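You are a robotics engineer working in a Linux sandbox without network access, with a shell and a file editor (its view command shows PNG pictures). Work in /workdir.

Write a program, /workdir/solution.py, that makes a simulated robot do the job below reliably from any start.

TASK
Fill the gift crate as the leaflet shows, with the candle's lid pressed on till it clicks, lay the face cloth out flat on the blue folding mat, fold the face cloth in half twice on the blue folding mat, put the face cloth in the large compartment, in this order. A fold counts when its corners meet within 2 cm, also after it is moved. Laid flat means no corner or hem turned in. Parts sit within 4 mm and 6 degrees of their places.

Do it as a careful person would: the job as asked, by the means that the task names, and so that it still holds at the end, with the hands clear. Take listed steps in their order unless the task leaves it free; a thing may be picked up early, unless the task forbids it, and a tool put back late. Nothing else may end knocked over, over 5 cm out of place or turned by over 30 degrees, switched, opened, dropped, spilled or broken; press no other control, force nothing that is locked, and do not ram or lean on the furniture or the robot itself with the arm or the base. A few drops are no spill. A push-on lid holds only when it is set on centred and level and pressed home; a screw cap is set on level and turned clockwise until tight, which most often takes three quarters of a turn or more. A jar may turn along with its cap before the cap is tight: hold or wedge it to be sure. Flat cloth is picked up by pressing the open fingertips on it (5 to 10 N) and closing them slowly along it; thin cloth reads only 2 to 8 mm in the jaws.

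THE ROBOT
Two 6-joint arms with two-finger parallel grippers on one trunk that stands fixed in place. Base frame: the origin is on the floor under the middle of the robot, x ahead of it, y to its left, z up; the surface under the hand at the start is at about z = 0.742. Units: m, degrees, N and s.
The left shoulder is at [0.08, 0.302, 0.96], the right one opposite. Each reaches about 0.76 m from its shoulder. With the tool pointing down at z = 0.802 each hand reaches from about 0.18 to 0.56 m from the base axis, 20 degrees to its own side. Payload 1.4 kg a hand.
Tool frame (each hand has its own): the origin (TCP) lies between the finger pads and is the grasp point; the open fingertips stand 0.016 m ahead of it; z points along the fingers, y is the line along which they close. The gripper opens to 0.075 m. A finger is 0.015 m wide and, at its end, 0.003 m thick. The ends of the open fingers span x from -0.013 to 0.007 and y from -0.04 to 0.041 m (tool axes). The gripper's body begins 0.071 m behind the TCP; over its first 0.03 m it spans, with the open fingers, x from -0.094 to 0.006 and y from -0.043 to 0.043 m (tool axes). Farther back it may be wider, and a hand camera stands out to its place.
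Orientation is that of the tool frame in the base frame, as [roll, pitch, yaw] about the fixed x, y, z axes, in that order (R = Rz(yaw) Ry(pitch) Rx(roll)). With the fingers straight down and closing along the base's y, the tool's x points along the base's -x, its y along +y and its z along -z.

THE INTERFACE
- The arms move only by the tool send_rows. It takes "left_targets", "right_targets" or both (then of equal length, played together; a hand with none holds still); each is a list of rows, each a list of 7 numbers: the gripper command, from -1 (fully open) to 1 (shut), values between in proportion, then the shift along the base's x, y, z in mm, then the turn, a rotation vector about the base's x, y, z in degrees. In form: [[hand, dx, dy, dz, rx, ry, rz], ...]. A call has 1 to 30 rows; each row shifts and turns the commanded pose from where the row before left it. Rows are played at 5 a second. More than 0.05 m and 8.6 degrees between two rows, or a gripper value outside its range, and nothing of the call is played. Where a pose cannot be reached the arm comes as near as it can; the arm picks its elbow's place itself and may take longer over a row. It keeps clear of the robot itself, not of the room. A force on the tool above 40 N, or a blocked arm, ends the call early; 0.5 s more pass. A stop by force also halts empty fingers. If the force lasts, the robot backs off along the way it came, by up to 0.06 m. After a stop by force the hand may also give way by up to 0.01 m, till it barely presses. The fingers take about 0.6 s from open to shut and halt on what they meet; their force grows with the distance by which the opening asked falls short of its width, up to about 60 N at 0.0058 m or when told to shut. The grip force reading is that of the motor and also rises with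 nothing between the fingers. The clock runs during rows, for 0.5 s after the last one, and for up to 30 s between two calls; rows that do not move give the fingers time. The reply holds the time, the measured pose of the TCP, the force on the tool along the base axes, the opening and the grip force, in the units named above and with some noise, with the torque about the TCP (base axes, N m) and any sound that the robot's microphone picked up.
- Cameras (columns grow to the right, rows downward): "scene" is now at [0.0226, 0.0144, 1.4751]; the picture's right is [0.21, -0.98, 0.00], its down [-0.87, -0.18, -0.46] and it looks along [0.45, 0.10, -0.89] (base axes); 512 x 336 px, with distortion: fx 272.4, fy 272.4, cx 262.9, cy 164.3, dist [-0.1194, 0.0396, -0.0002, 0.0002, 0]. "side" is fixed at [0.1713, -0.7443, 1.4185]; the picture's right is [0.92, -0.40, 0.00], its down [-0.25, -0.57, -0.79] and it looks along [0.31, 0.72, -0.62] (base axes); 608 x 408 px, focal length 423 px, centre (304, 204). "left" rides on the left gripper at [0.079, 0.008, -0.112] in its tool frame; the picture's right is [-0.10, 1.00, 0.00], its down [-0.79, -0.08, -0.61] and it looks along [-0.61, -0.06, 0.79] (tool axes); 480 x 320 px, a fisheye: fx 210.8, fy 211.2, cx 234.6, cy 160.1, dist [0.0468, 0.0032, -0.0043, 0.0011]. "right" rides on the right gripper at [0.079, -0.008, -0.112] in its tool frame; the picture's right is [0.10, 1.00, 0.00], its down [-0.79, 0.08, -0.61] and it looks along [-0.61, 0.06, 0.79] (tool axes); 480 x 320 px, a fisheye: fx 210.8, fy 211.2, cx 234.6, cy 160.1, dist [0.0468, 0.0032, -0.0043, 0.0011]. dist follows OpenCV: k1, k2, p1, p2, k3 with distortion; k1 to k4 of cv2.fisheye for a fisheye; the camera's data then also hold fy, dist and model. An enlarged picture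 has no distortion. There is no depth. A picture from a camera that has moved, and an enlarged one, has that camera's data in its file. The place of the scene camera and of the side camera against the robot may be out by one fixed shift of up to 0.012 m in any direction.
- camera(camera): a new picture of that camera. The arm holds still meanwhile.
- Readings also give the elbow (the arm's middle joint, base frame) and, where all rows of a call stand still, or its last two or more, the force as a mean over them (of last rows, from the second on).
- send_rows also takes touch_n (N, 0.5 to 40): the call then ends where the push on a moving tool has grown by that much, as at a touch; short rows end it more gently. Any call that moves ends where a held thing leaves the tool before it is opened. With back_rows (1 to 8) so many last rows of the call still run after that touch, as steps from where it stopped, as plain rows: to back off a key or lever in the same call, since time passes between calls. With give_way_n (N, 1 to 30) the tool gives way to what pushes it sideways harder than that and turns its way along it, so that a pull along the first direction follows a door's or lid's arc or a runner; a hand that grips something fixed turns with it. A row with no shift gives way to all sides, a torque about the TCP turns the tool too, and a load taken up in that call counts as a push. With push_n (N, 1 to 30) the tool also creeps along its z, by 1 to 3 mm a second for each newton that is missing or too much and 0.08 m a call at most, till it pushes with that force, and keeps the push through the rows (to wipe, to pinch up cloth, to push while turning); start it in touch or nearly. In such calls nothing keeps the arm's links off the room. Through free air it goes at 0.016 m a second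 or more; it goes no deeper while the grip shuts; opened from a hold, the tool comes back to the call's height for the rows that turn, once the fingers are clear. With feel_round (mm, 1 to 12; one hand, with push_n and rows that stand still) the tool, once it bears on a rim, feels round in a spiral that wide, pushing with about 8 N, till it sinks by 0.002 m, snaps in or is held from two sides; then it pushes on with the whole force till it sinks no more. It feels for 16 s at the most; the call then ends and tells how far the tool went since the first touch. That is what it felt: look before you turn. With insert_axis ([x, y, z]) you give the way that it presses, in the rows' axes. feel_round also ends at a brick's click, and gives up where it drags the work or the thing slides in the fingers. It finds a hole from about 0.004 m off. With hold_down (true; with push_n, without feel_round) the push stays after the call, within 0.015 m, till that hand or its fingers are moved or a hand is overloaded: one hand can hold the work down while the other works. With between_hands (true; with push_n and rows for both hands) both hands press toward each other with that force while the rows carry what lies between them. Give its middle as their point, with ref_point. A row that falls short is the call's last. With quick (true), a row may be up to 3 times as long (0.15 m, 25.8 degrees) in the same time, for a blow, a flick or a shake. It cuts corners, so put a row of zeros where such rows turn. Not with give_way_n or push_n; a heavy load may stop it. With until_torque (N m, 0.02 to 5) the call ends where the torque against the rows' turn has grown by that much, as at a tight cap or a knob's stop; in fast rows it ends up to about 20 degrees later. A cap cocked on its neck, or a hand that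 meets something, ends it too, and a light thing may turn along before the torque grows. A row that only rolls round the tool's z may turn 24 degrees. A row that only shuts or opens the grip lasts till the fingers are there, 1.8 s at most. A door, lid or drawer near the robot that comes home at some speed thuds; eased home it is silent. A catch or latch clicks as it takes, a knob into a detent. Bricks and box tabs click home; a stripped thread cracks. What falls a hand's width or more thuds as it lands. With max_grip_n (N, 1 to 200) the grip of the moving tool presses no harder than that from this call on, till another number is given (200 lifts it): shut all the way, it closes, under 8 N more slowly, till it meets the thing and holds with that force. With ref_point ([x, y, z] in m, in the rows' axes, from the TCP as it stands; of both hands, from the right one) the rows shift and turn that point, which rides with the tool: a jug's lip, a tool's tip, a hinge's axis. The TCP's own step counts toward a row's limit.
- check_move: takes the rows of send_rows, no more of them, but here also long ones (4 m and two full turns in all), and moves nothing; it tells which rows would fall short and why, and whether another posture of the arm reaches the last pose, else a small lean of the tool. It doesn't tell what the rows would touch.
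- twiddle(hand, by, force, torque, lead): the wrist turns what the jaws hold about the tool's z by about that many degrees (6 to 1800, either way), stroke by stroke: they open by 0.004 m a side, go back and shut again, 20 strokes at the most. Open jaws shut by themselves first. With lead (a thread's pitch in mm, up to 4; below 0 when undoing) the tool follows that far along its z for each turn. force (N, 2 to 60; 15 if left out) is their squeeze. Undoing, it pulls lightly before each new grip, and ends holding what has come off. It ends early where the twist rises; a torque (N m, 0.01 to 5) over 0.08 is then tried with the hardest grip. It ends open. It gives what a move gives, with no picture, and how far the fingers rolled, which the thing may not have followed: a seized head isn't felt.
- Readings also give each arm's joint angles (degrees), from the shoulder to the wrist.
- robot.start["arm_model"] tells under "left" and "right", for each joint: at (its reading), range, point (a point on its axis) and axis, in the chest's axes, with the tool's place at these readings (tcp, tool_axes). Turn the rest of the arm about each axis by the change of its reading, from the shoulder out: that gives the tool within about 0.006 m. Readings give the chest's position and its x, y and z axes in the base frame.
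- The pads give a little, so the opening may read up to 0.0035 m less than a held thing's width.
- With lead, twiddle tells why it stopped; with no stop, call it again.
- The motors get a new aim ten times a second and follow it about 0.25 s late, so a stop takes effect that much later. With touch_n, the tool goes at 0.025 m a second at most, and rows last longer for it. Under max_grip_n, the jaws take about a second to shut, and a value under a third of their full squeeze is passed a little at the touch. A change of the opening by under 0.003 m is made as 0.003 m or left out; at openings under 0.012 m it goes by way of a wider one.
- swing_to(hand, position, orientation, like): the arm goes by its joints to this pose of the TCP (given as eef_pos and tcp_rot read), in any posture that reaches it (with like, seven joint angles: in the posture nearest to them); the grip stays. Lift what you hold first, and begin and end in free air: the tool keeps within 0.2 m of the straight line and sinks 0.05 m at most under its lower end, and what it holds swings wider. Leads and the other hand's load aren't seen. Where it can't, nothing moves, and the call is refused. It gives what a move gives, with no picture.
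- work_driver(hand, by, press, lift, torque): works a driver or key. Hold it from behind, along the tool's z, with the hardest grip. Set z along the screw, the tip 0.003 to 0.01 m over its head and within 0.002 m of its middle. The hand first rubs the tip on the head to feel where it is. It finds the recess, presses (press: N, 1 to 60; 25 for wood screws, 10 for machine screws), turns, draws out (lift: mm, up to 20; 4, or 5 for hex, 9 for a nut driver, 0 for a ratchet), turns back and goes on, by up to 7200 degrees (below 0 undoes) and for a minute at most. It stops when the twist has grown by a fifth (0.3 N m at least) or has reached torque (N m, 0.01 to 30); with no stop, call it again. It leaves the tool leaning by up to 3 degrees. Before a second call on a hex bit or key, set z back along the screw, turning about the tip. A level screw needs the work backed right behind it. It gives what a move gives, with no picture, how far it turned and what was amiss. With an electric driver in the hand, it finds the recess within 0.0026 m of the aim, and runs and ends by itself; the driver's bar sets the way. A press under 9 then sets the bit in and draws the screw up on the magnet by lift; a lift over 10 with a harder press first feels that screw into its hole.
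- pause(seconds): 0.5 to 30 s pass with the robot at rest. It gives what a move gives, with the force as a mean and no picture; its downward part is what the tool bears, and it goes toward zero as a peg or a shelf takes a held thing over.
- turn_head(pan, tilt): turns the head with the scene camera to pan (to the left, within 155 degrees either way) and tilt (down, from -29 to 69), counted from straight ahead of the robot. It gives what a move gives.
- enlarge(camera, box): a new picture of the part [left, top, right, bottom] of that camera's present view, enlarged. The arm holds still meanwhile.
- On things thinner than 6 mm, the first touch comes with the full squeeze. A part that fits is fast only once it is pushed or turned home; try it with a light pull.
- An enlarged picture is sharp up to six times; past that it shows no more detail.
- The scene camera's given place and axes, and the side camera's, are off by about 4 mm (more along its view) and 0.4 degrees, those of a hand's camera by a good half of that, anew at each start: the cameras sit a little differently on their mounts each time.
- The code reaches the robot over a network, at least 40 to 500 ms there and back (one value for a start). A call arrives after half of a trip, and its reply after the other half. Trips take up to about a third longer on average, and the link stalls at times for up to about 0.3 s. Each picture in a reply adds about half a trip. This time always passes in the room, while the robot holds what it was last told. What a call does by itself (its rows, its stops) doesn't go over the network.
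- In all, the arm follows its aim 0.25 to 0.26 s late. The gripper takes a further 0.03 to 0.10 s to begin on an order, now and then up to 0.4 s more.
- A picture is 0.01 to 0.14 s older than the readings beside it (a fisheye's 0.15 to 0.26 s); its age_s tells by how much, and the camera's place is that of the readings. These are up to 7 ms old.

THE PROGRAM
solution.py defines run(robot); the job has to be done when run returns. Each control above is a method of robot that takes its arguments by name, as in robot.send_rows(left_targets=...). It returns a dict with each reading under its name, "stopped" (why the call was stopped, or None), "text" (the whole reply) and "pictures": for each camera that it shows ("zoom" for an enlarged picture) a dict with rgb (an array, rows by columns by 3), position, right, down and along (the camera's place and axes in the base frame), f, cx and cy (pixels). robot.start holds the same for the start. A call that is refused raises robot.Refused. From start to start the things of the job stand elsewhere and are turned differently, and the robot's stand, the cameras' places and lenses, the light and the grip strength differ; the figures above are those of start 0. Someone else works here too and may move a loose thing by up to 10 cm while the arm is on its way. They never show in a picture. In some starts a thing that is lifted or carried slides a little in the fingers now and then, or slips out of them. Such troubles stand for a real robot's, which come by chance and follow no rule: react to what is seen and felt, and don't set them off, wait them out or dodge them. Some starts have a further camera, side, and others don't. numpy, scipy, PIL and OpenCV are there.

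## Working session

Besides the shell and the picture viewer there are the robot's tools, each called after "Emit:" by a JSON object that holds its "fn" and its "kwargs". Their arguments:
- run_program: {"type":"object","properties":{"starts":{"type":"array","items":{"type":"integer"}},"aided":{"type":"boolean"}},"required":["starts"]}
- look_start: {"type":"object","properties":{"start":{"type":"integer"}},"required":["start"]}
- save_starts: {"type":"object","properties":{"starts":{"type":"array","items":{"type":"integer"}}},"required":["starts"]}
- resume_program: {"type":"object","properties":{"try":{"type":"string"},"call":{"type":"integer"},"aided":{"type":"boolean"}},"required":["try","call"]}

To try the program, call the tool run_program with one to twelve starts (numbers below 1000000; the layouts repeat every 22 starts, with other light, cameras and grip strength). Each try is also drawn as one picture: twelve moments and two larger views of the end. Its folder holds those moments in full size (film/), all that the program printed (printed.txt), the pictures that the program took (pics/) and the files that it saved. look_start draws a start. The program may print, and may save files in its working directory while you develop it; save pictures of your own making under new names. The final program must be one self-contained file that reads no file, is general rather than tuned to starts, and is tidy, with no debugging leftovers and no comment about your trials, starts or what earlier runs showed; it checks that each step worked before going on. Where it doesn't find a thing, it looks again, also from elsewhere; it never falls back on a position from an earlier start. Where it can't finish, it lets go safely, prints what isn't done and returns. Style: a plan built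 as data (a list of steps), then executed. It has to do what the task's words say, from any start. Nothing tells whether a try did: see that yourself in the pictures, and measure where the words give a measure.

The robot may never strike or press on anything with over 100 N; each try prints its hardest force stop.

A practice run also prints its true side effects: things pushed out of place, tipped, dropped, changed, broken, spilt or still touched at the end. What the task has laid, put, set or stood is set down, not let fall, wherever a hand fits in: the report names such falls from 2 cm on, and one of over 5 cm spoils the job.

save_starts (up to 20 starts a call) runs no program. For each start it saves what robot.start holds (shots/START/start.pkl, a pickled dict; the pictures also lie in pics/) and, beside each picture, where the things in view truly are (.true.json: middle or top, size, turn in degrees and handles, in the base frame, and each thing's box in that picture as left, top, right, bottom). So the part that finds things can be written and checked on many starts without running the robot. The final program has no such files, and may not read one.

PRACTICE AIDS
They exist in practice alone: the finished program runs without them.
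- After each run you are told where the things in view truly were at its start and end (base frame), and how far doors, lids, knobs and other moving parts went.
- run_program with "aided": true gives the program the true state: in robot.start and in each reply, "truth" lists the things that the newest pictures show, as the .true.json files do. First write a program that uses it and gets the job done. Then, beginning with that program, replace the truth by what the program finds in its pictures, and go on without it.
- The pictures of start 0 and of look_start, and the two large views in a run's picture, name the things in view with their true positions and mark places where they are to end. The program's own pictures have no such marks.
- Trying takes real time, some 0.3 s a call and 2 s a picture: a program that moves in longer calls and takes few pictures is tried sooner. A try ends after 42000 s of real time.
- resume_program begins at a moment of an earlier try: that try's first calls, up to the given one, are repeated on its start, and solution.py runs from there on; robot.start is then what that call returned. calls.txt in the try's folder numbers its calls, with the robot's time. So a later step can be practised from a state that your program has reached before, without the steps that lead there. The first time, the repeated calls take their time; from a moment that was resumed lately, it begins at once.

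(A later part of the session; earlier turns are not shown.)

```bash
cd /workdir && cat dev/show.py | head -60; grep -n "" runs/053_start717/log.txt | sed -n '1,400p' | awk 'length<260' | sed -n '150,330p'
```

```text
# show.py rundir out cols scale calls(e.g. 5-20,33)
import sys; sys.path.insert(0,'/workdir/dev')
from rig import *
def sheet(ims,out,cols,w=512,h=340):
    M=np.zeros((h*((len(ims)+cols-1)//cols),w*cols,3),np.uint8)
    for k,(n,im) in enumerate(ims):
        s=min(w/im.shape[1],h/im.shape[0]); im=cv2.resize(im,(int(im.shape[1]*s),int(im.shape[0]*s)),interpolation=cv2.INTER_AREA if s<1 else cv2.INTER_CUBIC)
        cv2.putText(im,str(n),(3,14),0,.5,(255,255,255),3);cv2.putText(im,str(n),(3,14),0,.5,(255,0,0),1)
        M[k//cols*h:k//cols*h+im.shape[0],k%cols*w:k%cols*w+im.shape[1]]=im
    cv2.imwrite(out,M[...,::-1])
if __name__=='__main__':
    cols=int(sys.argv[1]); sc=float(sys.argv[2]); ims=[]
    for a in sys.argv[3:]:
        d,sel=(a+':1-9999').split(':')[:2]; C=calls('/workdir/runs/'+d.replace('_','_start'))
        for part in sel.split(','):
            x=[int(v) for v in part.split('-')]
            for j,c in enumerate(C):
                i=c[2].get('n',j)
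                if x[0]<=i<=x[-1]:
                    for k,p in unpack(c[2])['pictures'].items(): ims.append((f'{d} #{i}',p['rgb']))
    sheet(ims,'/workdir/view/a.png',cols,int(512*sc),int(340*sc)); print(len(ims))
150:[95 160s]    track crate q 0.61 moved [-0.5  0.5  0. ] 0.1° err [ 0.2  0.5 -0.8] yaw -0.0 lean 0.1/0
151:[95 160s]    track crate q 0.61 moved [-0.5  0.5  0. ] 0.1° err [ 0.2  0.5 -0.8] yaw -0.1 lean 0.1/0
152:[95 160s]    rel [-7.5 -0.   9.3] lean 28.0 yaw -0.1
153:[96 163s]    guide r z 0.8172 off [ 0.1  0.4 -1.9] [0.  0.4 0.3] F [ 0. -0. -2.] o 0.0304
154:[97 163s]    track insert q 0.43 moved [4.3 0.4 2.8] 1.8° err [0.9 1.1 9.6] yaw 0.5 lean 26.5/0
155:[97 163s]    track insert q 0.66 moved [18.5 -0.2 -4.2] 1.7° err [15.   0.7  2.6] yaw 0.2 lean 26.5/0
156:[97 163s]    track crate q 0.54 moved [ 0.   0.1 -0.5] 0.3° err [-0.8  0.6 -1.3] yaw -0.3 lean 0.1/0
157:[97 163s]    track crate q 0.54 moved [ 0.   0.1 -0.5] 0.3° err [-0.8  0.6 -1.3] yaw -0.3 lean 0.1/0
158:[97 163s]    rel [10.8  0.6 46.1] lean 26.6 yaw 0.5
159:[97 163s] PRINT insert: the insert has shifted too far in the jaws
160:[97 163s]  FREE_HANDS
161:[99 166s]  SET_DOWN
162:[100 170s]    travel r [ 0.406 -0.074  0.779] m 36.8 lag [ 0.05  0.18  0.09 -1.01  0.31  0.43] o 0.0304
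163:[101 170s]    track insert q 0.61 moved [1.  0.7 0.1] 0.5° err [9.7 9.8 8.5] yaw 0.2 lean 0.7/25
164:[101 170s]    track insert q 0.62 moved [1.2 1.  0.1] 0.5° err [10.  10.1  8.4] yaw 0.2 lean 0.6/25
165:[102 172s]    guide r z 0.7587 off [7.7 4.2 9.8] [ 1.2 -2.6  0. ] F [-4. -4. 13.] o 0.0306
166:[102 172s]  LET_GO
167:[103 173s]    grip {'right': (0.0466, 0.0464, 0.1)}
168:[104 174s]    guide r z 0.8009 off [2.2 1.5 2.8] [ 0.6 -0.7  0.1] F [-0.  0. -2.] o 0.0466
169:[104 174s]  FIND crate
170:[106 178s]    track crate q 0.91 moved [ 1.3 -0.9 -0.4] 0.2° err [ 0.5 -0.3 -1.7] yaw -0.1 lean 0.1/0
171:[109 178s]    spot shower gel q 0.83 err [ 0.9  0.5 -0.3] lean 0.0/0
172:[109 178s]    spot lotion q 0.84 err [ 0.6  0.4 -0.1] lean 0.0/0
173:[109 178s]    spot lip balm q 0.78 err [ 0.6  0.2 -0.4] lean 0.0/0
174:[109 178s]    spot lip balm q 0.77 err [ 0.7  0.  -0.4] lean 0.0/0
175:[109 178s]    spot bath salts q 0.77 err [ 0.6 -0.2 -0.4] lean 0.0/0
176:[109 178s]    spot bath salts q 0.76 err [ 0.4 -0.2 -0.3] lean 0.0/0
177:[109 178s]    spot candle q 0.89 err [ 0.2  0.2 -0.4] lean 0.0/0
178:[109 178s]    spot lid q 0.95 err [-0.3  0.7  0.3] lean 0.0/0
179:[109 178s]  FIND insert
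180:[110 178s]    track insert q 0.69 moved [-13.9  -7.3  -4.3] 0.5° err [-3.   1.9  6.1] yaw 0.5 lean 2.9/0
181:[110 178s]  PICK insert right hd 29 tilt 28 -> hd -0 tilt 25 tip [-8.   0.8 16. ] w 0.032 final True
182:[111 186s]    travel r [ 0.414 -0.068  0.808] m 55.4 lag [ 0.23  0.4   0.05 -0.58  0.49  0.62] o 0.0466
183:[112 186s]    track insert q 0.92 moved [ 2.5  1.7 -6.2] 1.2° err [-0.5  3.7 -0.1] yaw 0.2 lean 1.7/0
184:[113 188s]    guide r z 0.7722 off [0.6 0.1 1.2] [ 0.1 -0.4  0.2] F [1. 1. 1.] o 0.0466
185:[113 188s]  SEIZE
186:[114 190s]    grip {'right': (0.0, 0.0304, 35.6)}
187:[114 190s]  SEAT
188:[115 194s]    travel r [ 0.599 -0.382  0.84 ] m 17.2 lag [ 0.02 -0.01  0.33 -0.65 -0.18 -0.13] o 0.0304
189:[116 194s]    track insert q 0.92 moved [ 0.7  1.  -0.2] 1.2° err [1.  0.5 0. ] yaw 0.2 lean 4.8/5
190:[116 194s]    track insert q 0.92 moved [ 0.7  1.  -0.2] 1.2° err [1.  0.5 0. ] yaw 0.2 lean 4.8/5
191:[116 194s]    track crate q 0.74 moved [-0.   0.9  1.7] 0.2° err [0.5 0.6 0. ] yaw -0.2 lean 0.1/0
192:[116 194s]    rel [ 1.  -3.7 62.9] lean 4.8 yaw 0.5
193:[117 196s]    guide r z 0.8290 off [-0.1  1.3 -0.9] [-0.1  0.3 -0.1] F [ 6. -1. -1.] o 0.0304
194:[118 196s]    track insert q 0.89 moved [-0.1  0.1 -0. ] 0.1° err [ 0.8  0.9 -0.9] yaw -0.3 lean 5.2/5
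195:[118 196s]    track insert q 0.89 moved [-0.1  0.1 -0. ] 0.1° err [ 0.8  0.9 -0.9] yaw -0.3 lean 5.2/5
196:[118 196s]    track crate q 0.75 moved [ 0.  -0.2 -0.5] 0.1° err [ 0.5  0.3 -0.5] yaw -0.2 lean 0.1/0
197:[118 196s]    rel [ 0.  -2.3 53.5] lean 5.1 yaw -0.1
198:[119 200s]    guide r z 0.8014 off [ 0.7 -0.3  2. ] [-0.5 -0.  -0.3] F [ 0. -0.  0.] o 0.0304
199:[120 200s]    track insert q 0.93 moved [-0.3  0.1  0.1] 0.3° err [ 0.5  1.1 -0.6] yaw -0.6 lean 0.4/1
200:[120 200s]    track insert q 0.93 moved [-0.3  0.   0.1] 0.3° err [ 0.5  1.1 -0.6] yaw -0.6 lean 0.4/1
201:[120 200s]    track crate q 0.82 moved [ 0.   0.3 -0.4] 0.1° err [ 0.5  0.6 -0.9] yaw -0.1 lean 0.1/0
202:[120 200s]    rel [ 0.8  1.7 28.1] lean 0.5 yaw -0.6
203:[121 202s]    guide r z 0.7740 off [ 0.  -0.2  1.2] [-0.1 -0.1 -0.1] F [-4. -0.  3.] o 0.0304
204:[122 202s]    track insert q 0.81 moved [-1.5 -0.  -1.9] 2.0° err [-0.   0.9 -2.7] yaw -0.2 lean 1.8/0
205:[122 202s]    track insert q 0.81 moved [-1.5 -0.  -1.9] 2.1° err [-0.   0.9 -2.7] yaw -0.2 lean 1.9/0
206:[122 202s]    track crate q 0.61 moved [-1.1  0.2 -0. ] 0.0° err [-0.6  0.8 -0.9] yaw -0.1 lean 0.1/0
207:[122 202s]    track crate q 0.61 moved [-1.2  0.2 -0. ] 0.0° err [-0.7  0.8 -0.9] yaw -0.1 lean 0.1/0
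208:[122 202s]    rel [ 0.9  0.2 -2. ] lean 1.9 yaw -0.2
209:[122 202s]  LET_GO
210:[123 203s]    grip {'right': (0.0464, 0.0464, 0.1)}
211:[124 204s]    guide r z 0.7946 off [ 2.1  0.5 -0.3] [-0.1 -0.6 -0.1] F [-1. -0. -2.] o 0.0464
212:[126 208s]    track crate q 0.85 moved [ 0.2 -0.1 -0. ] 0.0° err [-0.4  0.6 -0. ] yaw -0.1 lean 0.0/0
213:[127 208s]    track insert q 0.89 moved [ 1.5  0.3 -0. ] 0.2° err [ 0.3  0.8 -0. ] yaw 0.1 lean 0.1/0
214:[127 208s]    track insert q 0.90 moved [ 1.8 -1.1  0.8] 1.6° err [ 1.8 -0.3 -1.9] yaw -0.1 lean 0.3/0
215:[127 208s] HOME insert [ 0.8  2.9 -1.9] {'centre': [0.596, -0.383, 0.759], 'yaw': -90.0, 'tilt': 0, 'foot_top_z': [0.746, 0.772]}
216:[130 208s]    spot shower gel q 0.83 err [ 0.9  0.5 -0.3] lean 0.0/0
217:[130 208s]    spot lotion q 0.84 err [ 0.7  0.4 -0.2] lean 0.0/0
218:[130 208s]    spot lip balm q 0.77 err [ 0.6  0.1 -0.4] lean 0.0/0
219:[130 208s]    spot lip balm q 0.78 err [ 0.6  0.1 -0.4] lean 0.0/0
220:[130 208s]    spot bath salts q 0.77 err [ 0.5 -0.2 -0.3] lean 0.0/0
221:[130 208s]    spot bath salts q 0.76 err [ 0.5 -0.3 -0.3] lean 0.0/0
222:[130 208s]    spot candle q 0.89 err [ 0.2  0.2 -0.4] lean 0.0/0
223:[130 208s]    spot lid q 0.95 err [-0.3  0.7  0.3] lean 0.0/0
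224:[131 208s]    track crate q 0.84 moved [ 0.5 -0.5 -1. ] 0.0° err [ 0.1  0.1 -1. ] yaw -0.1 lean 0.0/0
225:[131 208s] CHECKPOINT 131
226:[131 208s] PACK lip balm
227:[131 208s]  PICK lip balm left hd -10 tilt 50 -> hd -50 tilt 50 tip [ 5.5  0.  50. ] w 0.018 final False
228:[132 219s]    travel l [0.708 0.204 0.837] m 14.4 lag [-0.02 -0.12  0.88 -1.21  0.11  0.32] o 0.0329
229:[133 219s]    track lip balm q 0.81 moved [-0.2  0.7 -0.3] 0.3° err [ 0.4  0.8 -0.7] lean 0.3/0
230:[134 221s]    guide l z 0.8009 off [-1.   0.1 -2.4] [-0.1  0.1 -0.2] F [-5.  1.  1.] o 0.0329
231:[134 221s]  SEIZE
232:[135 223s]    grip {'left': (0.0, 0.0169, 34.5)}
233:[135 223s]  SET_DOWN
234:[136 227s]    travel l [ 0.424 -0.066  0.821] m 56.0 lag [ 0.05  0.43 -0.17 -0.66 -0.25 -0.3 ] o 0.0169
235:[137 227s]    track lip balm q 0.75 moved [ 0.  -0.   1.4] 0.1° err [-0.7 -1.5  1.7] lean 0.2/1
236:[137 227s]    track lip balm q 0.75 moved [ 0.  -0.   1.4] 0.1° err [-0.7 -1.4  1.7] lean 0.2/1
237:[138 229s]    guide l z 0.7986 off [-0.9  0.2  1.1] [-0.   0.1  0.2] F [-4.  5.  8.] o 0.0169
238:[138 229s]  LET_GO
239:[139 231s]    grip {'left': (0.0329, 0.0329, 0.1)}
240:[140 232s]    guide l z 0.8322 off [ 1.9 -2.7  2.4] [-0.6 -0.8 -0.1] F [ 0.  0. -1.] o 0.0329
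241:[140 232s]  PICK lip balm right hd 30 tilt 45 -> hd -10 tilt 45 tip [ 4.6  0.  36. ] w 0.018 final True
242:[141 238s]    travel r [ 0.423 -0.071  0.841] m 49.7 lag [0.08 0.13 0.01 0.14 0.61 0.51] o 0.0344
243:[142 238s]    track lip balm q 0.73 moved [ 2.3  1.8 -0.2] 0.1° err [0.3 1.  0.4] lean 0.2/0
244:[143 241s]    guide r z 0.7908 off [ 0.8 -0.1  1.8] [ 0.1 -0.1  0. ] F [-0. -0.  2.] o 0.0344
245:[143 241s]  SEIZE
246:[144 242s]    grip {'right': (0.0, 0.0169, 35.3)}
247:[144 242s]  SEAT
248:[145 246s]    travel r [ 0.614 -0.38   0.839] m 13.2 lag [-0.12  0.16  0.55 -0.55  0.17 -0.35] o 0.0169
249:[146 246s]    track lip balm q 0.71 moved [ 0.6  1.1 -1.6] 1.2° err [ 2.4  0.1 -0.8] lean 18.7/17
250:[146 246s]    track lip balm q 0.71 moved [ 0.6  1.1 -1.6] 1.2° err [ 2.5  0.1 -0.8] lean 18.7/17
251:[146 246s]    track insert q 0.94 moved [-0.7  1.   1.4] 0.1° err [ 1.1  0.7 -0.5] yaw -0.2 lean 0.4/0
252:[146 246s]    rel [ 3.4 -1.1 35.6] lean 18.6 
253:[147 249s]    guide r z 0.8286 off [-0.  -0.3 -0.3] [ 0.   0.2 -0.2] F [ 6. -0. -1.] o 0.0169
254:[148 249s]    track lip balm q 0.67 moved [-0.2  0.   0.1] 0.2° err [ 1.5 -0.5 -1.3] lean 18.5/17
255:[148 249s]    track lip balm q 0.67 moved [-0.3  0.   0.1] 0.2° err [ 1.5 -0.5 -1.3] lean 18.6/17
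256:[148 249s]    track insert q 0.92 moved [-0.2 -0.3 -0.4] 0.1° err [ 0.9  0.4 -0.9] yaw -0.2 lean 0.4/0
257:[148 249s]    rel [-1.2  0.  22.4] lean 18.5 
258:[149 254s]    guide r z 0.8135 off [-2.5  1.2 -0.9] [0.3 0.6 0.2] F [ 4. -0. -1.] o 0.0169
259:[150 254s]    track lip balm q 0.64 moved [ 0.5  0.3 -0. ] 0.6° err [ 1.9 -0.  -1.6] lean 0.8/1
260:[150 254s]    track lip balm q 0.65 moved [ 0.7  0.3 -0.1] 0.6° err [ 2.1 -0.  -1.6] lean 0.7/1
261:[150 254s]    track insert q 0.00 moved [0. 0. 0.] 0.0° err [ 0.9  0.4 -0.9] yaw 0.8 lean 0.4/0
262:[150 254s]    track insert q 0.00 moved [0. 0. 0.] 0.0° err [ 0.9  0.4 -0.9] yaw 0.8 lean 0.4/0
263:[150 254s]    rel [0.6 1.9 5.4] lean 1.0 
264:[151 256s]    guide r z 0.8061 off [-1.5  0.8  0.8] [ 0.2 -0.  -0.1] F [-1.  0.  2.] o 0.0169
265:[152 256s]    track lip balm q 0.68 moved [ 0. -0. -0.] 0.3° err [ 1.5  1.  -1.2] lean 0.1/2
266:[152 256s]    track lip balm q 0.68 moved [ 0.  -0.1 -0. ] 0.3° err [ 1.5  1.  -1.2] lean 0.1/2
267:[152 256s]    track insert q 0.00 moved [0. 0. 0.] 0.0° err [ 1.9  0.4 -0.9] yaw 0.8 lean 0.4/0
268:[152 256s]    track insert q 0.00 moved [0. 0. 0.] 0.0° err [ 1.9  0.4 -0.9] yaw 0.8 lean 0.4/0
269:[152 256s]    rel [ 0.6  0.7 -0.3] lean 0.5 
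270:[152 256s]  LET_GO
271:[153 257s]    grip {'right': (0.0329, 0.0329, 0.1)}
272:[154 259s]    guide r z 0.8470 off [ 0.2 -0.4  1.1] [-0.1 -0.5  0.1] F [ 1.  0. -1.] o 0.0329
273:[156 262s]    track crate q 0.88 moved [ 0.9 -0.7 -0. ] 0.0° err [-0.4  0.6 -0. ] yaw -0.1 lean 0.0/0
274:[157 262s]    track insert q 0.86 moved [-1.2  0.8 -0. ] 0.4° err [-0.4  1.1 -0. ] yaw 0.4 lean 0.0/0
275:[158 262s]    track lip balm q 0.81 moved [ 1.  -1.1 -0. ] 0.2° err [ 0.7  0.  -0. ] lean 0.2/0
276:[158 262s]    track lip balm q 0.78 moved [ 0.1 -1.6  0. ] 0.3° err [ 1.6 -0.6 -1.2] lean 0.2/0
277:[158 262s] HOME lip balm [-0.  0. -0.] {'centre': [0.596, -0.375, 0.792], 'yaw': -12.0, 'tilt': 0, 'foot_top_z': [0.758, 0.826]}
278:[158 262s] CHECKPOINT 158
279:[158 262s] PACK lotion
280:[158 262s]  PICK lotion left hd -20 tilt 55 -> hd -50 tilt 55 tip [ 6.5  0.  46. ] w 0.028 final False
281:[159 268s]    travel l [0.718 0.273 0.853] m 16.1 lag [-0.11  0.93 -1.14  0.38 -0.63 -0.01] o 0.045
282:[160 268s]    track lotion q 0.75 moved [-0.   1.9 -1.5] 0.4° err [ 0.7  2.3 -1.6] lean 0.4/0
283:[161 270s]    guide l z 0.7951 off [-1.4  0.  -2.9] [ 0.2  0.4 -0.2] F [-4. -0.  1.] o 0.045
284:[161 270s]  SEIZE
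285:[162 272s]    grip {'left': (0.0, 0.0268, 35.1)}
286:[162 272s]  SET_DOWN
287:[163 277s]    travel l [ 0.424 -0.067  0.817] m 59.3 lag [ 0.08  0.16  0.01 -0.92  0.42  0.25] o 0.0268
288:[164 277s]    track lotion q 0.74 moved [-1.   0.7  1.5] 0.2° err [-1.1 -0.9  1.2] lean 0.7/1
289:[164 277s]    track lotion q 0.73 moved [-1.3  1.1  1.7] 0.5° err [-1.4 -0.5  1.4] lean 0.5/1
290:[165 279s]    guide l z 0.7953 off [0.6 0.1 0.9] [-0.1 -0.2 -0. ] F [-4.  4.  7.] o 0.0268
291:[165 279s]  LET_GO
292:[166 280s]    grip {'left': (0.0428, 0.0428, 0.0)}
293:[167 282s]    guide l z 0.8452 off [ 4.1 -2.3  2.8] [-0.3 -0.7 -0.1] F [ 0. -0. -1.] o 0.0428
294:[167 282s]  PICK lotion right hd 30 tilt 45 -> hd -11 tilt 45 tip [ 4.6  0.  46. ] w 0.028 final True
295:[168 289s]    travel r [ 0.424 -0.072  0.854] m 51.0 lag [ 0.04  0.33 -0.55 -0.06  0.3   0.36] o 0.045
296:[169 289s]    track lotion q 0.69 moved [2.  1.3 0.3] 0.4° err [-0.3  1.4  0.7] lean 0.3/0
297:[170 291s]    guide r z 0.8011 off [ 0.  -0.8  0.2] [ 0.2  0.1 -0.2] F [0. 1. 1.] o 0.045
298:[170 291s]  SEIZE
299:[171 293s]    grip {'right': (0.0, 0.0266, 34.5)}
300:[171 293s]  SEAT
301:[172 297s]    travel r [ 0.614 -0.348  0.851] m 12.7 lag [-0.07 -0.02  0.81 -1.18  0.29  0.5 ] o 0.0266
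302:[173 297s]    track lotion q 0.80 moved [-0.5  1.5 -0.7] 0.7° err [ 1.   1.5 -1.4] lean 17.6/17
303:[173 297s]    track lotion q 0.80 moved [-0.5  1.5 -0.7] 0.7° err [ 1.   1.5 -1.4] lean 17.6/17
304:[173 297s]    track insert q 0.89 moved [ 0.9  0.1 -2.3] 0.3° err [ 0.5  1.3 -2.3] yaw 0.3 lean 0.3/0
305:[173 297s]    rel [-1.3  1.  44. ] lean 17.7 
306:[174 300s]    guide r z 0.8368 off [-0.8  0.4 -1. ] [ 0.2  0.4 -0. ] F [0. 0. 1.] o 0.0266
307:[175 300s]    track lotion q 0.77 moved [-0.1  0.   0.1] 0.2° err [0.9 1.5 0.1] lean 18.4/18
308:[175 300s]    track lotion q 0.77 moved [-0.1  0.   0.1] 0.2° err [0.9 1.5 0.1] lean 18.4/18
309:[175 300s]    track insert q 0.85 moved [1.9 0.  1.6] 0.3° err [ 2.3  1.3 -0.6] yaw 0.5 lean 0.5/0
310:[175 300s]    rel [-3.7  0.5 21.1] lean 18.7 
311:[176 302s]    guide r z 0.8383 off [-0.7  0.1 -3. ] [0.  0.2 0.1] F [ 5. -0. -1.] o 0.0266
312:[177 302s]    track lotion q 0.73 moved [-0.   0.1  0. ] 0.1° err [ 0.9  1.1 -0.3] lean 18.1/18
313:[177 302s]    track lotion q 0.73 moved [-0.   0.1  0. ] 0.1° err [ 0.9  1.1 -0.3] lean 18.1/18
314:[177 302s]    track insert q 0.87 moved [-1.5  0.1 -0.3] 0.4° err [ 0.9  1.4 -0.9] yaw 0.1 lean 0.5/0
315:[177 302s]    rel [-1.3 -0.1 20.9] lean 18.4 
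316:[178 307s]    guide r z 0.8225 off [-2.   0.5 -2.3] [ 0.2  0.7 -0.1] F [ 3.  0. -3.] o 0.0266
317:[179 307s]    track lotion q 0.79 moved [-1.1  0.1  0.1] 0.9° err [-1.   0.5 -1.1] lean 1.2/0
318:[179 307s]    track lotion q 0.79 moved [-1.3  0.1  0.1] 1.4° err [-1.1  0.5 -1.1] lean 1.7/0
319:[179 307s]    track insert q 0.73 moved [-0.7  0.7 -0.3] 0.0° err [-0.9  1.1 -1.2] yaw -0.9 lean 0.5/0
320:[179 307s]    rel [-0.6 -0.1  4.4] lean 1.6 
321:[180 309s]    guide r z 0.8145 off [-0.7  0.3  1.4] [0.1 0.4 0.1] F [-4.  0.  6.] o 0.0266
322:[181 309s]    track lotion q 0.75 moved [-0.1  0.1 -0.1] 1.2° err [-0.5  0.8 -1.4] lean 1.3/0
323:[181 309s]    track lotion q 0.72 moved [-0.3  0.1 -0.3] 2.4° err [-0.6  0.8 -1.5] lean 2.5/0
324:[181 309s]    track insert q 0.00 moved [0. 0. 0.] 0.0° err [-1.9  1.1 -1.2] yaw -0.9 lean 0.5/0
325:[181 309s]    track insert q 0.00 moved [0. 0. 0.] 0.0° err [-1.9  1.1 -1.2] yaw -0.9 lean 0.5/0
326:[181 309s]    rel [-0.1  0.   0.1] lean 1.7 
327:[181 309s]  LET_GO
328:[182 310s]    grip {'right': (0.0326, 0.0328, 0.1)}
329:[183 312s]    guide r z 0.8610 off [2.4 0.6 0.3] [-0.1 -0.7 -0. ] F [ 1.  0. -1.] o 0.0328
330:[185 315s]    track crate q 0.87 moved [-0.5 -0.9 -0. ] 0.0° err [-0.3  0.6 -0. ] yaw -0.1 lean 0.0/0
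```

```bash
cd /workdir && for s in 717 739; do echo == $s; awk '/PACK candle/{f=1} f' runs/053_start$s/log.txt | grep -v "spot " | cut -c1-170 | uniq | head -95; done
```

```text
== 717
[214 364s] PACK candle
[214 364s]  PICK candle left hd 0 tilt 35 -> hd -50 tilt 35 tip [ 2.7  0.  24. ] w 0.038 final False
[215 370s]    travel l [0.597 0.271 0.807] m 36.5 lag [-0.09  0.49 -0.56 -0.36  0.21  0.19] o 0.0549
[216 370s]    track candle q 0.93 moved [ 0.2  1.6 -0.2] 0.3° err [ 0.4  1.8 -0.6] lean 0.3/0
[217 372s]    guide l z 0.7770 off [-0.3 -0.3  0.1] [-0.  -0.2 -0.2] F [ 1. -0.  3.] o 0.0549
[217 372s]  SEIZE
[218 374s]    grip {'left': (0.0, 0.0369, 35.4)}
[218 374s]  SET_DOWN
[219 378s]    travel l [ 0.425 -0.068  0.799] m 43.0 lag [ 0.14  0.3   0.32 -0.96 -0.38 -0.24] o 0.0369
[220 378s]    track candle q 0.83 moved [ 0.1 -0.3 -0. ] 1.1° err [-1.  -1.4  2. ] lean 1.0/0
[220 378s]    track candle q 0.84 moved [ 0.1 -0.3 -0. ] 1.2° err [-1.  -1.4  2. ] lean 1.0/0
[221 380s]    guide l z 0.7784 off [-0.2  0.9  1.6] [0.2 0.1 0.1] F [-2.  3. 12.] o 0.0369
[221 380s]  LET_GO
[222 382s]    grip {'left': (0.0529, 0.0529, 0.0)}
[223 383s]    guide l z 0.8028 off [ 1.  -1.8  0.1] [-0.5 -0.4  0.1] F [ 0.  0. -2.] o 0.0529
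[223 383s]  PICK candle right hd 30 tilt 45 -> hd -10 tilt 45 tip [ 4.6  0.  24. ] w 0.038 final True
[224 389s]    travel r [ 0.423 -0.071  0.809] m 47.9 lag [ 0.15  0.32  0.25 -0.8   0.2   0.29] o 0.0538
[225 389s]    track candle q 0.85 moved [ 1.7  2.6 -1. ] 0.3° err [0.5 0.6 0. ] lean 0.3/0
[226 391s]    guide r z 0.7784 off [ 0.2 -0.1 -0.3] [-0.   0.1 -0. ] F [ 0. -1.  1.] o 0.0538
[226 391s]  SEIZE
[227 393s]    grip {'right': (0.0, 0.0369, 35.8)}
[227 393s]  SEAT
[228 398s]    travel r [ 0.61  -0.456  0.832] m 9.4 lag [-0.01  0.39  0.21 -1.03 -0.13 -0.33] o 0.0369
[229 398s]    track candle q 0.88 moved [-0.8  1.4 -0.7] 0.6° err [ 1.8 -0.3  0.3] lean 17.6/18
[229 398s]    track insert q 0.80 moved [ 0.8 -0.6  0.5] 0.3° err [ 1.2 -0.1  0.5] yaw 0.3 lean 0.1/0
[229 398s]    rel [-4.4  2.1 37.7] lean 17.5 
[230 400s]    guide r z 0.8205 off [-1.5  1.1 -0.5] [0.3 0.3 0.1] F [-6.  1. -1.] o 0.0369
[231 400s]    track candle q 0.83 moved [-0.2  0.   0.1] 0.1° err [ 1.9 -0.4  0.4] lean 18.3/19
[231 400s]    track candle q 0.83 moved [-0.2  0.   0.1] 0.1° err [ 1.8 -0.4  0.5] lean 18.3/19
[231 400s]    track insert q 0.75 moved [-0.1 -0.3 -0. ] 0.1° err [ 1.1 -0.4  0.5] yaw 0.3 lean 0.2/0
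[231 400s]    rel [-3.5  1.3 24.9] lean 18.2 
[232 402s]    guide r z 0.8204 off [-0.6 -0.8 -0.1] [-0.1  0.2 -0.1] F [-4.  1. -0.] o 0.0369
[233 402s]    track candle q 0.84 moved [-0.  0.  0.] 0.1° err [ 1.8 -0.4  0.6] lean 18.4/19
[233 402s]    track candle q 0.84 moved [-0.  0.  0.] 0.1° err [ 1.8 -0.4  0.6] lean 18.5/19
[233 402s]    track insert q 0.76 moved [-0.1  0.3 -0.2] 0.0° err [ 1.1 -0.1  0.2] yaw 0.3 lean 0.2/0
[233 402s]    rel [-2.6 -1.2 25.3] lean 18.3 
[234 408s]    guide r z 0.8029 off [ 2.4 -0.2  4.4] [-0.2 -0.8  0.2] F [ 1. -0.  4.] o 0.0369
[235 408s]    track candle q 0.72 moved [-0.3  0.1  0. ] 0.2° err [-0.9  0.4 -2.6] lean 0.9/0
[235 408s]    track candle q 0.72 moved [-0.4  0.1  0. ] 0.2° err [-1.   0.4 -2.6] lean 0.9/0
[235 408s]    track insert q 0.00 moved [0. 0. 0.] 0.0° err [ 0.1 -0.1  0.2] yaw 0.3 lean 0.2/0
[235 408s]    rel [ 6.  -0.5 10.9] lean 1.0 
[236 410s]    guide r z 0.7953 off [ 7.1 -0.4 10.8] [-0.  -2.1  0.2] F [-7.  2. 11.] o 0.0369
[237 410s]    track candle q 0.77 moved [-0. -0. -0.] 0.1° err [-1.  -0.  -3.5] lean 2.1/1
[237 410s]    track candle q 0.77 moved [-0.1 -0.  -0. ] 0.1° err [-1.  -0.  -3.5] lean 2.1/1
[237 410s]    track insert q 0.00 moved [0. 0. 0.] 0.0° err [-2.9  0.9  0.2] yaw -0.7 lean 0.2/0
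[237 410s]    rel [10.4 -0.9 10. ] lean 2.2 
[238 412s]    guide r z 0.8208 off [ 0.4  0.9 -1.1] [-0.1  0.1 -0.2] F [-1. -1. -1.] o 0.0369
[239 412s]    track candle q 0.73 moved [-0.  0.  0.] 0.3° err [-0.4  0.4 -2.2] lean 0.6/1
[239 412s]    track candle q 0.72 moved [-0.  0.  0.] 0.3° err [-0.4  0.5 -2.2] lean 0.6/1
[239 412s]    track insert q 0.00 moved [0. 0. 0.] 0.0° err [-2.9  0.9  0.2] yaw -0.7 lean 0.2/0
[239 412s]    track insert q 0.48 moved [-8.  -8.9 -1.1] 0.0° err [-10.9  -8.1  -0.8] yaw -0.7 lean 0.2/0
[239 412s]    rel [ 2.   0.6 23.4] lean 0.4 
[240 415s]    guide r z 0.8200 off [0.2 0.4 0.7] [-0.2  0.1  0.1] F [-4.  1. -1.] o 0.0369
[241 415s]    track candle q 0.84 moved [ 0.3 -0.1 -0.2] 0.1° err [1.6 0.1 0.2] lean 18.4/19
[241 415s]    track insert q 0.71 moved [ 4.3 -0.5  0.3] 0.4° err [1.3 0.4 0.5] yaw -0.3 lean 0.3/0
[241 415s]    rel [-6.4  0.7 25.5] lean 18.2 
[242 418s]    guide r z 0.8205 off [ 0.9 -0.2  2.3] [-0.1 -0.1 -0.1] F [1. 0. 0.] o 0.0369
[243 418s]    track candle q 0.87 moved [ 0.1  0.  -0.1] 0.1° err [ 3.2 -0.4 -0.4] lean 18.2/19
[243 418s]    track candle q 0.87 moved [ 0.1 -0.  -0.1] 0.1° err [ 3.2 -0.5 -0.4] lean 18.2/19
[243 418s]    track insert q 0.75 moved [ 0.7 -0.1 -0.5] 0.2° err [2.  0.3 0. ] yaw -0.2 lean 0.3/0
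[243 418s]    rel [-1.7  0.3 27.4] lean 18.0 
[244 424s]    guide r z 0.8027 off [-0.3 -0.1 -1.1] [0.3 0.3 0.2] F [ 3. -1. -1.] o 0.0367
[245 424s]    track candle q 0.49 moved [-1.9  0.3  1.3] 0.6° err [ 0.6 -0.7 -0.7] lean 0.2/16
[245 424s]    track candle q 0.53 moved [-3.   0.4  3.3] 6.5° err [-0.5 -0.6  1.4] lean 7.0/16
[245 424s]    track insert q 0.00 moved [0. 0. 0.] 0.0° err [ 3.  -0.7  0. ] yaw 0.8 lean 0.3/0
[245 424s]    rel [0.6 0.2 7. ] lean 0.4 
[246 425s]    guide r z 0.7940 off [2.6 0.1 4.5] [ 0.1 -0.9  0.1] F [-9.  0.  7.] o 0.0367
[247 425s]    track candle q 0.42 moved [-0.2  0.   0.2] 0.2° err [ 0.7  0.1 -2.2] lean 0.4/16
[247 425s]    track candle q 0.00 moved [0. 0. 0.] 0.0° err [ 0.9  0.1 -2.4] lean 0.6/16
[247 425s]    track insert q 0.00 moved [0. 0. 0.] 0.0° err [0.  0.3 0. ] yaw -0.2 lean 0.3/0
[247 425s]    rel [ 4.9 -0.   3.5] lean 0.7 
[247 425s]  LET_GO
[248 427s]    grip {'right': (0.0427, 0.0428, 0.0)}
[249 428s]    guide r z 0.8204 off [ 2.2 -0.8  0.3] [-0.2 -0.5 -0.1] F [-0.  0. -1.] o 0.0428
[251 431s]    track crate q 0.87 moved [ 0.2 -1.2 -0. ] 0.9° err [ 0.5  0.2 -0. ] yaw -0.1 lean 0.0/0
[252 431s]    track insert q 0.71 moved [ 0.1  1.  -0. ] 0.0° err [ 0.1  1.3 -0. ] yaw -0.2 lean 0.0/0
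[253 431s]    track candle q 0.48 moved [ 4.1 -1.   2.2] 5.8° err [ 0.3  0.1 -3.8] lean 5.8/15
[253 431s]    track candle q 0.55 moved [ 0.9 -0.4  1.7] 6.0° err [ 1.6 -0.3 -0.4] lean 5.8/15
[253 431s]    track candle q 0.88 moved [ 1.2 -1.2  1.6] 6.6° err [ 1.3 -0.1 -0.4] lean 16.3/15
[253 431s]    track candle q 0.56 moved [ 1.2 -3.1  4.3] 4.2° err [-0.6  1.5  2.3] lean 6.8/15
[253 431s]    track candle q 0.59 moved [ 4.6 -2.5  5.4] 4.0° err [-1.3  2.   3.4] lean 8.1/15
[253 431s]    track candle q 0.14 moved [4.4 4.4 0.6] 2.2° err [-3.5  5.5 -1.4] lean 11.7/15
[253 431s]    track candle q 0.34 moved [6.5 3.8 3.2] 8.9° err [0.7 1.4 1.2] lean 3.5/15
[253 431s]    track candle q 0.65 moved [2.1 3.1 2.8] 11.7° err [0.3 0.7 0.8] lean 7.4/15
[253 431s]  PRESS
[254 437s]    travel r [ 0.595 -0.457  0.85 ] m 18.9 lag [-0.14 -0.27  1.12 -1.08 -0.06  0.13] o 0.0
[255 437s]    track candle q 0.85 moved [-0.5 -2.4  0.4] 0.0° err [ 0.8 -2.4  0. ] lean 16.2/15
[256 440s]    guide r z 0.8207 off [ 1.1 -0.3 -0.1] [-0.3 -0.1 -0.1] F [0. 0. 1.] o 0.0
[261 451s]    track crate q 0.87 moved [ 0.2 -0.1 -0. ] 0.1° err [ 0.7  0.1 -0. ] yaw -0.1 lean 0.0/0
[262 451s]    track insert q 0.70 moved [ 0.1 -0.  -0. ] 0.2° err [ 0.2  1.2 -0. ] yaw 0.0 lean 0.0/0
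[263 451s]    track candle q 0.51 moved [ 3.8 -0.9  1.8] 6.1° err [-0.7  0.1 -4.2] lean 6.1/15
[263 451s]    track candle q 0.89 moved [ 0.8  2.2 -0.5] 0.1° err [ 0.6 -0.2 -0.5] lean 16.3/15
[263 451s]  PRESS
[264 457s]    travel r [ 0.595 -0.457  0.85 ] m 18.8 lag [ 0.03  0.14 -0.07 -0.34  0.32  0.4 ] o 0.0
[265 457s]    track candle q 0.85 moved [-0.1 -1.7  0.7] 0.1° err [ 0.5 -1.9  0.2] lean 16.2/15
== 739
[264 518s] PACK candle
[264 518s]  PICK candle left hd 0 tilt 35 -> hd -50 tilt 35 tip [ 2.7  0.  24. ] w 0.038 final False
[265 525s]    travel l [0.576 0.273 0.807] m 36.4 lag [ 0.04  0.33 -0.21 -0.3   0.51  0.5 ] o 0.0547
[266 525s]    track candle q 0.89 moved [0.3 2.1 0.1] 0.3° err [ 0.6  2.2 -0.3] lean 0.3/0
[267 528s]    guide l z 0.7773 off [-0.4 -0.3  0.1] [ 0.  -0.1  0.2] F [-2.  0.  1.] o 0.0547
[267 528s]  SEIZE
[268 530s]    grip {'left': (0.0, 0.0368, 34.9)}
[268 530s]  SET_DOWN
[269 534s]    travel l [ 0.405 -0.067  0.798] m 42.7 lag [ 0.04  0.19  0.22 -0.73 -0.33 -0.46] o 0.0368
[270 534s]    track candle q 0.76 moved [ 0.3 -0.9 -1. ] 0.9° err [-1.3 -1.2  1.2] lean 0.8/0
[270 534s]    track candle q 0.76 moved [ 0.3 -1.  -1.1] 1.0° err [-1.3 -1.3  1.1] lean 0.8/0
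[271 537s]    guide l z 0.7788 off [-1.5  0.9  0.8] [0.2 0.4 0.1] F [-2.  3.  7.] o 0.0368
[271 537s]  LET_GO
[272 539s]    grip {'left': (0.0528, 0.0527, 0.0)}
[273 540s]    guide l z 0.8021 off [ 2.5 -2.4  1.1] [-0.4 -0.5 -0.2] F [-0.  0. -2.] o 0.0527
[273 540s]  PICK candle right hd 30 tilt 45 -> hd -10 tilt 45 tip [ 4.6  0.  24. ] w 0.038 final True
[274 546s]    travel r [ 0.402 -0.07   0.809] m 47.9 lag [-0.07  0.2   0.31 -0.71  0.16  0.37] o 0.0538
[275 546s]    track candle q 0.86 moved [ 1.4  3.4 -0.1] 0.3° err [-1.2  2.4  0.3] lean 0.2/0
[276 550s]    guide r z 0.7786 off [-0.4  0.5 -0.2] [-0.1  0.1  0.1] F [-2. -1.  2.] o 0.0538
[276 550s]  SEIZE
[277 551s]    grip {'right': (0.0, 0.0368, 35.3)}
[277 551s]  SEAT
[278 557s]    travel r [ 0.591 -0.456  0.831] m 9.0 lag [-0.14 -0.14  1.05 -1.09 -0.38 -0.38] o 0.0366
[279 557s]    track candle q 0.90 moved [-0.3  1.  -1. ] 1.2° err [ 1.3 -0.9  0. ] lean 16.9/18
[279 557s]    track insert q 0.83 moved [ 0.9 -1.1  0.4] 0.3° err [1.2 0.  0.4] yaw -0.1 lean 0.1/0
[279 557s]    rel [-2.1  2.1 36.4] lean 16.8 
[280 560s]    guide r z 0.8197 off [0.8 0.5 1.5] [ 0.1 -0.2 -0. ] F [-6.  2. -0.] o 0.0366
[281 560s]    track candle q 0.90 moved [-0.1  0.   0. ] 0.2° err [ 1.8 -0.5 -0.2] lean 17.8/18
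[281 560s]    track insert q 0.80 moved [ 0.4 -0.3 -0.3] 0.1° err [ 1.6 -0.2  0.1] yaw -0.1 lean 0.1/0
[281 560s]    rel [-1.5  0.9 26.6] lean 17.7 
[282 566s]    guide r z 0.8015 off [-8.4  1.8 -7.2] [ 0.7  2.3 -0. ] F [ 1. -1.  0.] o 0.0366
[283 566s]    track candle q 0.06 moved [0.  0.2 0.1] 0.4° err [-2.2  0.5 -7. ] lean 1.8/39
[283 566s]    track candle q 0.38 moved [ 9.7 -1.   5. ] 35.4° err [ 7.4 -0.7 -2.1] lean 33.1/39
[283 566s]    track insert q 0.00 moved [0. 0. 0.] 0.0° err [ 1.6 -0.2  0.1] yaw -0.1 lean 0.1/0
[283 566s]    rel [-6.6  2.9 -1.3] lean 2.2 
[284 569s]    guide r z 0.7940 off [-4.3  0.8 -0.2] [0.6 1.1 0.1] F [-7.  2.  7.] o 0.0366
[285 569s]    track candle q 0.12 moved [-1.  -0.4 -0.5] 0.6° err [-4.  -0.6 -8. ] lean 1.9/40
[285 569s]    track candle q 0.38 moved [ 9.3 -1.   5.2] 34.9° err [ 6.3 -1.2 -2.3] lean 33.6/40
[285 569s]    track insert q 0.00 moved [0. 0. 0.] 0.0° err [-1.4 -0.2  0.1] yaw -0.1 lean 0.1/0
[285 569s]    rel [-3.   1.4 -1.7] lean 1.2 
[285 569s]  LET_GO
[286 571s]    grip {'right': (0.0426, 0.0426, 0.1)}
[287 573s]    guide r z 0.8156 off [ 3.3 -0.7 -0.2] [-0.3 -0.6 -0.1] F [ 0.  1. -1.] o 0.0426
[289 576s]    track crate q 0.84 moved [ 2.1 -0.1 -0. ] 0.6° err [-0.3  0.  -0. ] yaw 0.3 lean 0.0/0
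[290 576s]    track insert q 0.62 moved [ 1.8  0.8 -0. ] 0.4° err [-0.7  0.6 -0. ] yaw 0.4 lean 0.0/0
[291 576s]    track candle q 0.29 moved [-6.  -1.3 -1.4] 0.5° err [-4.2 -1.9 -7.4] lean 0.5/40
[291 576s]    track candle q 0.30 moved [-0.4 -3.  -0.2] 0.5° err [-3.4 -3.2 -7.7] lean 1.6/40
[291 576s]    track candle q 0.13 moved [ 1.5  2.6 -0.6] 1.9° err [ 7.3  2.  -2.6] lean 8.3/40
[291 576s]    track candle q 0.14 moved [-1.4  1.9 -2.5] 1.8° err [ 2.4  4.7 -4.5] lean 8.3/40
[291 576s]    track candle q 0.32 moved [-5.7 -4.4 -2.2] 5.6° err [-5.9 -1.6 -4.2] lean 13.3/40
[291 576s]    track candle q 0.34 moved [-2.1  1.3 -2.3] 2.7° err [-4.3  0.7 -4.3] lean 9.5/40
[291 576s]    track candle q 0.37 moved [-1.   4.3 -4.9] 8.1° err [-1.2  0.3 -6.9] lean 17.8/40
[291 576s]    track candle q 0.32 moved [-5.6  1.5 -7.4] 4.2° err [-1.8 -2.6 -9.4] lean 10.5/40
[291 576s] PRINT candle: the candle is not seen in its place
[291 576s]  FREE_HANDS
[292 580s]  FIND crate
[293 580s]    track crate q 0.86 moved [ 0.4 -0.5 -0.8] 0.0° err [ 0.1 -0.5 -0.8] yaw 0.3 lean 0.0/0
[296 580s]  FIND candle
[297 580s]    track candle q 0.29 moved [-1.7 -1.6  0. ] 0.0° err [-4.7 -1.8 -7.5] lean 1.3/40
[297 580s]    track candle q 0.28 moved [-8.1 -4.4 -3.7] 1.2° err [-7.1 -4.7 -7.2] lean 11.6/40
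[297 580s]    track candle q 0.21 moved [-1.2  2.9 -2.5] 2.4° err [-2.2  6.1 -6. ] lean 12.5/40
[297 580s]    track candle q 0.31 moved [-2.7 -4.4  0.4] 4.9° err [-7.6 -1.2 -3.1] lean 13.0/40
[297 580s]    track candle q 0.33 moved [1.1 1.4 1.3] 9.2° err [-5.9  1.2 -2.2] lean 17.9/40
[297 580s]    track candle q 0.34 moved [ 1.1  4.3 -2. ] 2.7° err [-3.9  0.7 -5.5] lean 10.3/40
[297 580s]    track candle q 0.27 moved [-4.5 -0.7 -2.6] 2.8° err [-5.5 -4.4 -6.1] lean 12.1/40
[298 580s]    track candle q 0.31 moved [-6.8 -0.6 -0.2] 0.0° err [-4.6 -1.7 -7. ] lean 0.0/40
[298 580s]    track candle q 0.16 moved [4.9 0.8 3.8] 3.8° err [11.1 -0.3  1. ] lean 12.1/40
[298 580s]    track candle q 0.16 moved [-1.2  2.  -2.3] 1.9° err [ 3.   4.4 -5.1] lean 8.1/40
[298 580s]    track candle q 0.31 moved [-5.6 -4.5 -2. ] 5.5° err [-5.4 -2.1 -4.8] lean 13.5/40
[298 580s]    track candle q 0.32 moved [-2.   1.3 -1.9] 1.8° err [-3.8  0.2 -4.7] lean 10.0/40
[298 580s]    track candle q 0.35 moved [-1.7  3.7 -5.3] 4.1° err [-1.5 -0.8 -8. ] lean 13.9/40
[298 580s]    track candle q 0.32 moved [-5.5  1.4 -7.3] 3.8° err [ -1.3  -3.1 -10.1] lean 10.3/40
[306 595s]    travel l [0.36 0.05 0.95] m 25.4 lag [ 0.02  0.29 -0.23 -0.04  0.62  1.19] o 0.0527
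[313 605s]    travel r [ 0.36 -0.05  0.95] m 25.0 lag [-0.05 -0.06  0.25 -0.39  0.47  0.58] o 0.0426
[320 615s]    travel l [0.5  0.3  0.93] m 6.3 lag [0.05 0.31 0.23 0.83 0.69 0.67] o 0.0527
[320 615s]    travel r [ 0.5  -0.3   0.93] m 5.5 lag [-0.02 -0.09  0.93  0.16 -0.64 -0.74] o 0.0426
[324 622s]    travel l [0.5  0.3  0.93] m 6.3 lag [-0.26  0.28  0.36  0.52  0.39  0.77] o 0.0527
[324 622s]    travel r [ 0.5  -0.3   0.93] m 5.5 lag [-0.08  0.07  0.95  0.27  0.54  1.14] o 0.0426
[327 626s] PRINT candle: the candle is not to be seen
[327 626s]  FREE_HANDS
[328 628s]  FIND crate
[329 628s]    track crate q 0.87 moved [ 0.  -0.2 -0.1] 0.0° err [ 0.1 -0.7 -0.9] yaw 0.3 lean 0.0/0
[332 628s]  FIND candle
[333 628s]    track candle q 0.29 moved [-2.  -1.6  0.1] 0.0° err [-5.  -1.8 -7.4] lean 1.3/40
[333 628s]    track candle q 0.30 moved [-7.2 -2.9 -4.2] 4.4° err [-6.2 -3.1 -7.7] lean 9.2/40
[333 628s]    track candle q 0.22 moved [-1.2  3.1 -2.5] 0.6° err [-2.2  6.3 -6. ] lean 10.8/40
[333 628s]    track candle q 0.32 moved [-2.4 -4.  -0.1] 4.2° err [-7.4 -0.8 -3.6] lean 10.4/40
[333 628s]    track candle q 0.32 moved [1.3 1.5 0.7] 7.7° err [-5.7  1.3 -2.8] lean 16.6/40
[333 628s]    track candle q 0.31 moved [ 1.1  4.3 -2.1] 2.3° err [-3.9  0.6 -5.6] lean 10.7/40
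[333 628s]    track candle q 0.30 moved [-4.4 -0.9 -2.8] 4.8° err [-5.4 -4.6 -6.3] lean 14.7/40
[334 628s]    track candle q 0.28 moved [-6.9 -0.5 -0.2] 0.0° err [-4.6 -1.8 -7.1] lean 0.0/40
[334 628s]    track candle q 0.14 moved [ 0.8  2.9 -0.8] 4.4° err [ 7.   1.6 -3.7] lean 8.0/40
[334 628s]    track candle q 0.16 moved [-1.4  2.  -1.8] 3.9° err [ 2.8  4.2 -4.8] lean 10.5/40
[334 628s]    track candle q 0.33 moved [-5.5 -4.3 -1.9] 6.3° err [-5.2 -2.1 -4.8] lean 14.0/40
[334 628s]    track candle q 0.32 moved [-2.   1.4 -2. ] 2.1° err [-3.8  0.1 -4.9] lean 9.8/40
```

```bash
cd /workdir && python3 dev/show.py 3 1.0 053_717:241-256 053_739:281-291 && awk '/PACK candle/{f=1} f' runs/053_start717/log.txt | grep -E "track candle q 0.[789]|PRESS|PRINT" | cut -c1-150 | uniq | tail -50
```

```text
14
[275 477s]    track candle q 0.86 moved [-0.5 -1.9  0.3] 0.1° err [ 1.  -2.1 -0.1] lean 16.2/15
[283 490s]    track candle q 0.89 moved [ 0.7  2.  -0.3] 0.1° err [ 0.7 -0.2 -0.4] lean 16.3/15
[283 490s]  PRESS
[285 496s]    track candle q 0.85 moved [-0.4 -2.1  0.6] 0.1° err [ 0.3 -2.2  0.2] lean 16.2/15
[293 510s]    track candle q 0.89 moved [ 0.4  1.9 -0.6] 0.2° err [ 0.7 -0.3 -0.3] lean 16.3/15
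[293 510s]  PRESS
[295 516s]    track candle q 0.85 moved [-0.4 -2.1  0.6] 0.1° err [ 0.3 -2.4  0.2] lean 16.2/15
[303 530s]    track candle q 0.91 moved [ 0.6  2.3 -0.5] 0.1° err [ 0.9 -0.1 -0.2] lean 16.3/15
[303 530s]  PRESS
[305 536s]    track candle q 0.85 moved [-0.2 -2.4  0.2] 0.1° err [ 0.7 -2.5  0. ] lean 16.2/15
[313 550s]    track candle q 0.89 moved [ 0.4  2.1 -0.4] 0.2° err [ 1.1 -0.3 -0.4] lean 16.3/15
[313 550s]  PRESS
[315 556s]    track candle q 0.76 moved [-0.3 -1.9  1.4] 2.9° err [ 0.8 -2.2  1. ] lean 14.0/15
[323 570s]    track candle q 0.89 moved [ 0.1  2.  -1. ] 2.8° err [ 1.  -0.2 -0. ] lean 16.2/15
[323 570s]  PRESS
[325 576s]    track candle q 0.86 moved [ 0.6 -2.2  0.1] 0.1° err [ 1.6 -2.4  0.1] lean 16.2/15
[333 589s]    track candle q 0.88 moved [-0.9  1.7 -0.6] 0.1° err [ 0.7 -0.7 -0.5] lean 16.3/15
[333 589s]  PRESS
[335 595s]    track candle q 0.85 moved [-0.3 -2.1  1.1] 0.1° err [ 0.5 -2.7  0.5] lean 16.2/15
[343 609s]    track candle q 0.89 moved [ 0.4  2.2 -0.8] 0.1° err [ 0.9 -0.5 -0.2] lean 16.3/15
[343 609s]  PRESS
[345 615s]    track candle q 0.84 moved [-0.6 -1.7 -0.9] 0.1° err [ 0.3 -2.2 -1.2] lean 16.2/15
[353 629s]    track candle q 0.91 moved [1.6 1.3 0.2] 0.1° err [ 1.8 -0.9 -0.9] lean 16.3/15
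[353 629s]  PRESS
[355 635s]    track candle q 0.86 moved [-0.7 -1.9  1.1] 0.1° err [ 1.2 -2.8  0.1] lean 16.3/15
[363 648s]    track candle q 0.89 moved [ 0.5  2.2 -0.7] 0.1° err [ 0.7 -0.7 -0.5] lean 16.4/15
[363 648s]  PRESS
[365 654s]    track candle q 0.86 moved [-0.2 -1.8  0.9] 0.1° err [ 0.4 -2.5  0.4] lean 16.2/15
[373 668s]    track candle q 0.88 moved [ 0.2  2.1 -0.6] 0.1° err [ 0.6 -0.4 -0.2] lean 16.3/15
[373 668s]  PRESS
[375 674s]    track candle q 0.86 moved [-0.1 -2.2  0.5] 0.1° err [ 0.5 -2.5  0.3] lean 16.3/15
[383 688s]    track candle q 0.89 moved [ 0.3  2.1 -0.6] 0.1° err [ 0.9 -0.4 -0.3] lean 16.3/15
[383 688s]  PRESS
[385 694s]    track candle q 0.85 moved [-0.3 -2.9  0.6] 0.2° err [ 0.6 -3.3  0.3] lean 16.2/15
[393 708s]    track candle q 0.88 moved [ 0.4  2.6 -0.8] 0.1° err [ 0.9 -0.6 -0.5] lean 16.3/15
[393 708s]  PRESS
[395 714s]    track candle q 0.85 moved [-0.3 -1.9  0.7] 0.1° err [ 0.6 -2.6  0.2] lean 16.2/15
[403 728s]    track candle q 0.89 moved [ 0.4  2.1 -0.5] 0.1° err [ 1.1 -0.5 -0.3] lean 16.4/15
[403 728s]  PRESS
[405 733s]    track candle q 0.86 moved [-0.2 -2.1  0.7] 0.2° err [ 0.9 -2.7  0.3] lean 16.2/15
[413 747s]    track candle q 0.89 moved [ 0.1  2.  -0.7] 0.1° err [ 1.  -0.6 -0.4] lean 16.3/15
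[413 747s]  PRESS
[415 753s]    track candle q 0.86 moved [-0.  -2.1  0.8] 0.1° err [ 1.  -2.7  0.4] lean 16.2/15
[423 767s]    track candle q 0.90 moved [ 0.5  2.3 -0.7] 0.1° err [ 0.5 -0.4 -0.3] lean 16.3/15
[423 767s]  PRESS
[425 773s]    track candle q 0.86 moved [-0.2 -2.3  0.4] 0.1° err [ 0.3 -2.7  0.1] lean 16.2/15
[433 787s]    track candle q 0.90 moved [ 0.7  2.2 -0.5] 0.2° err [ 0.9 -0.5 -0.4] lean 16.4/15
[433 787s] PRINT Could not stand the candle in its hole: the candle does not sit in its place
[435 790s]  PRESS
[437 795s]    track candle q 0.86 moved [-0.  -2.   0.8] 0.2° err [ 0.9 -2.5  0.4] lean 16.2/15
```

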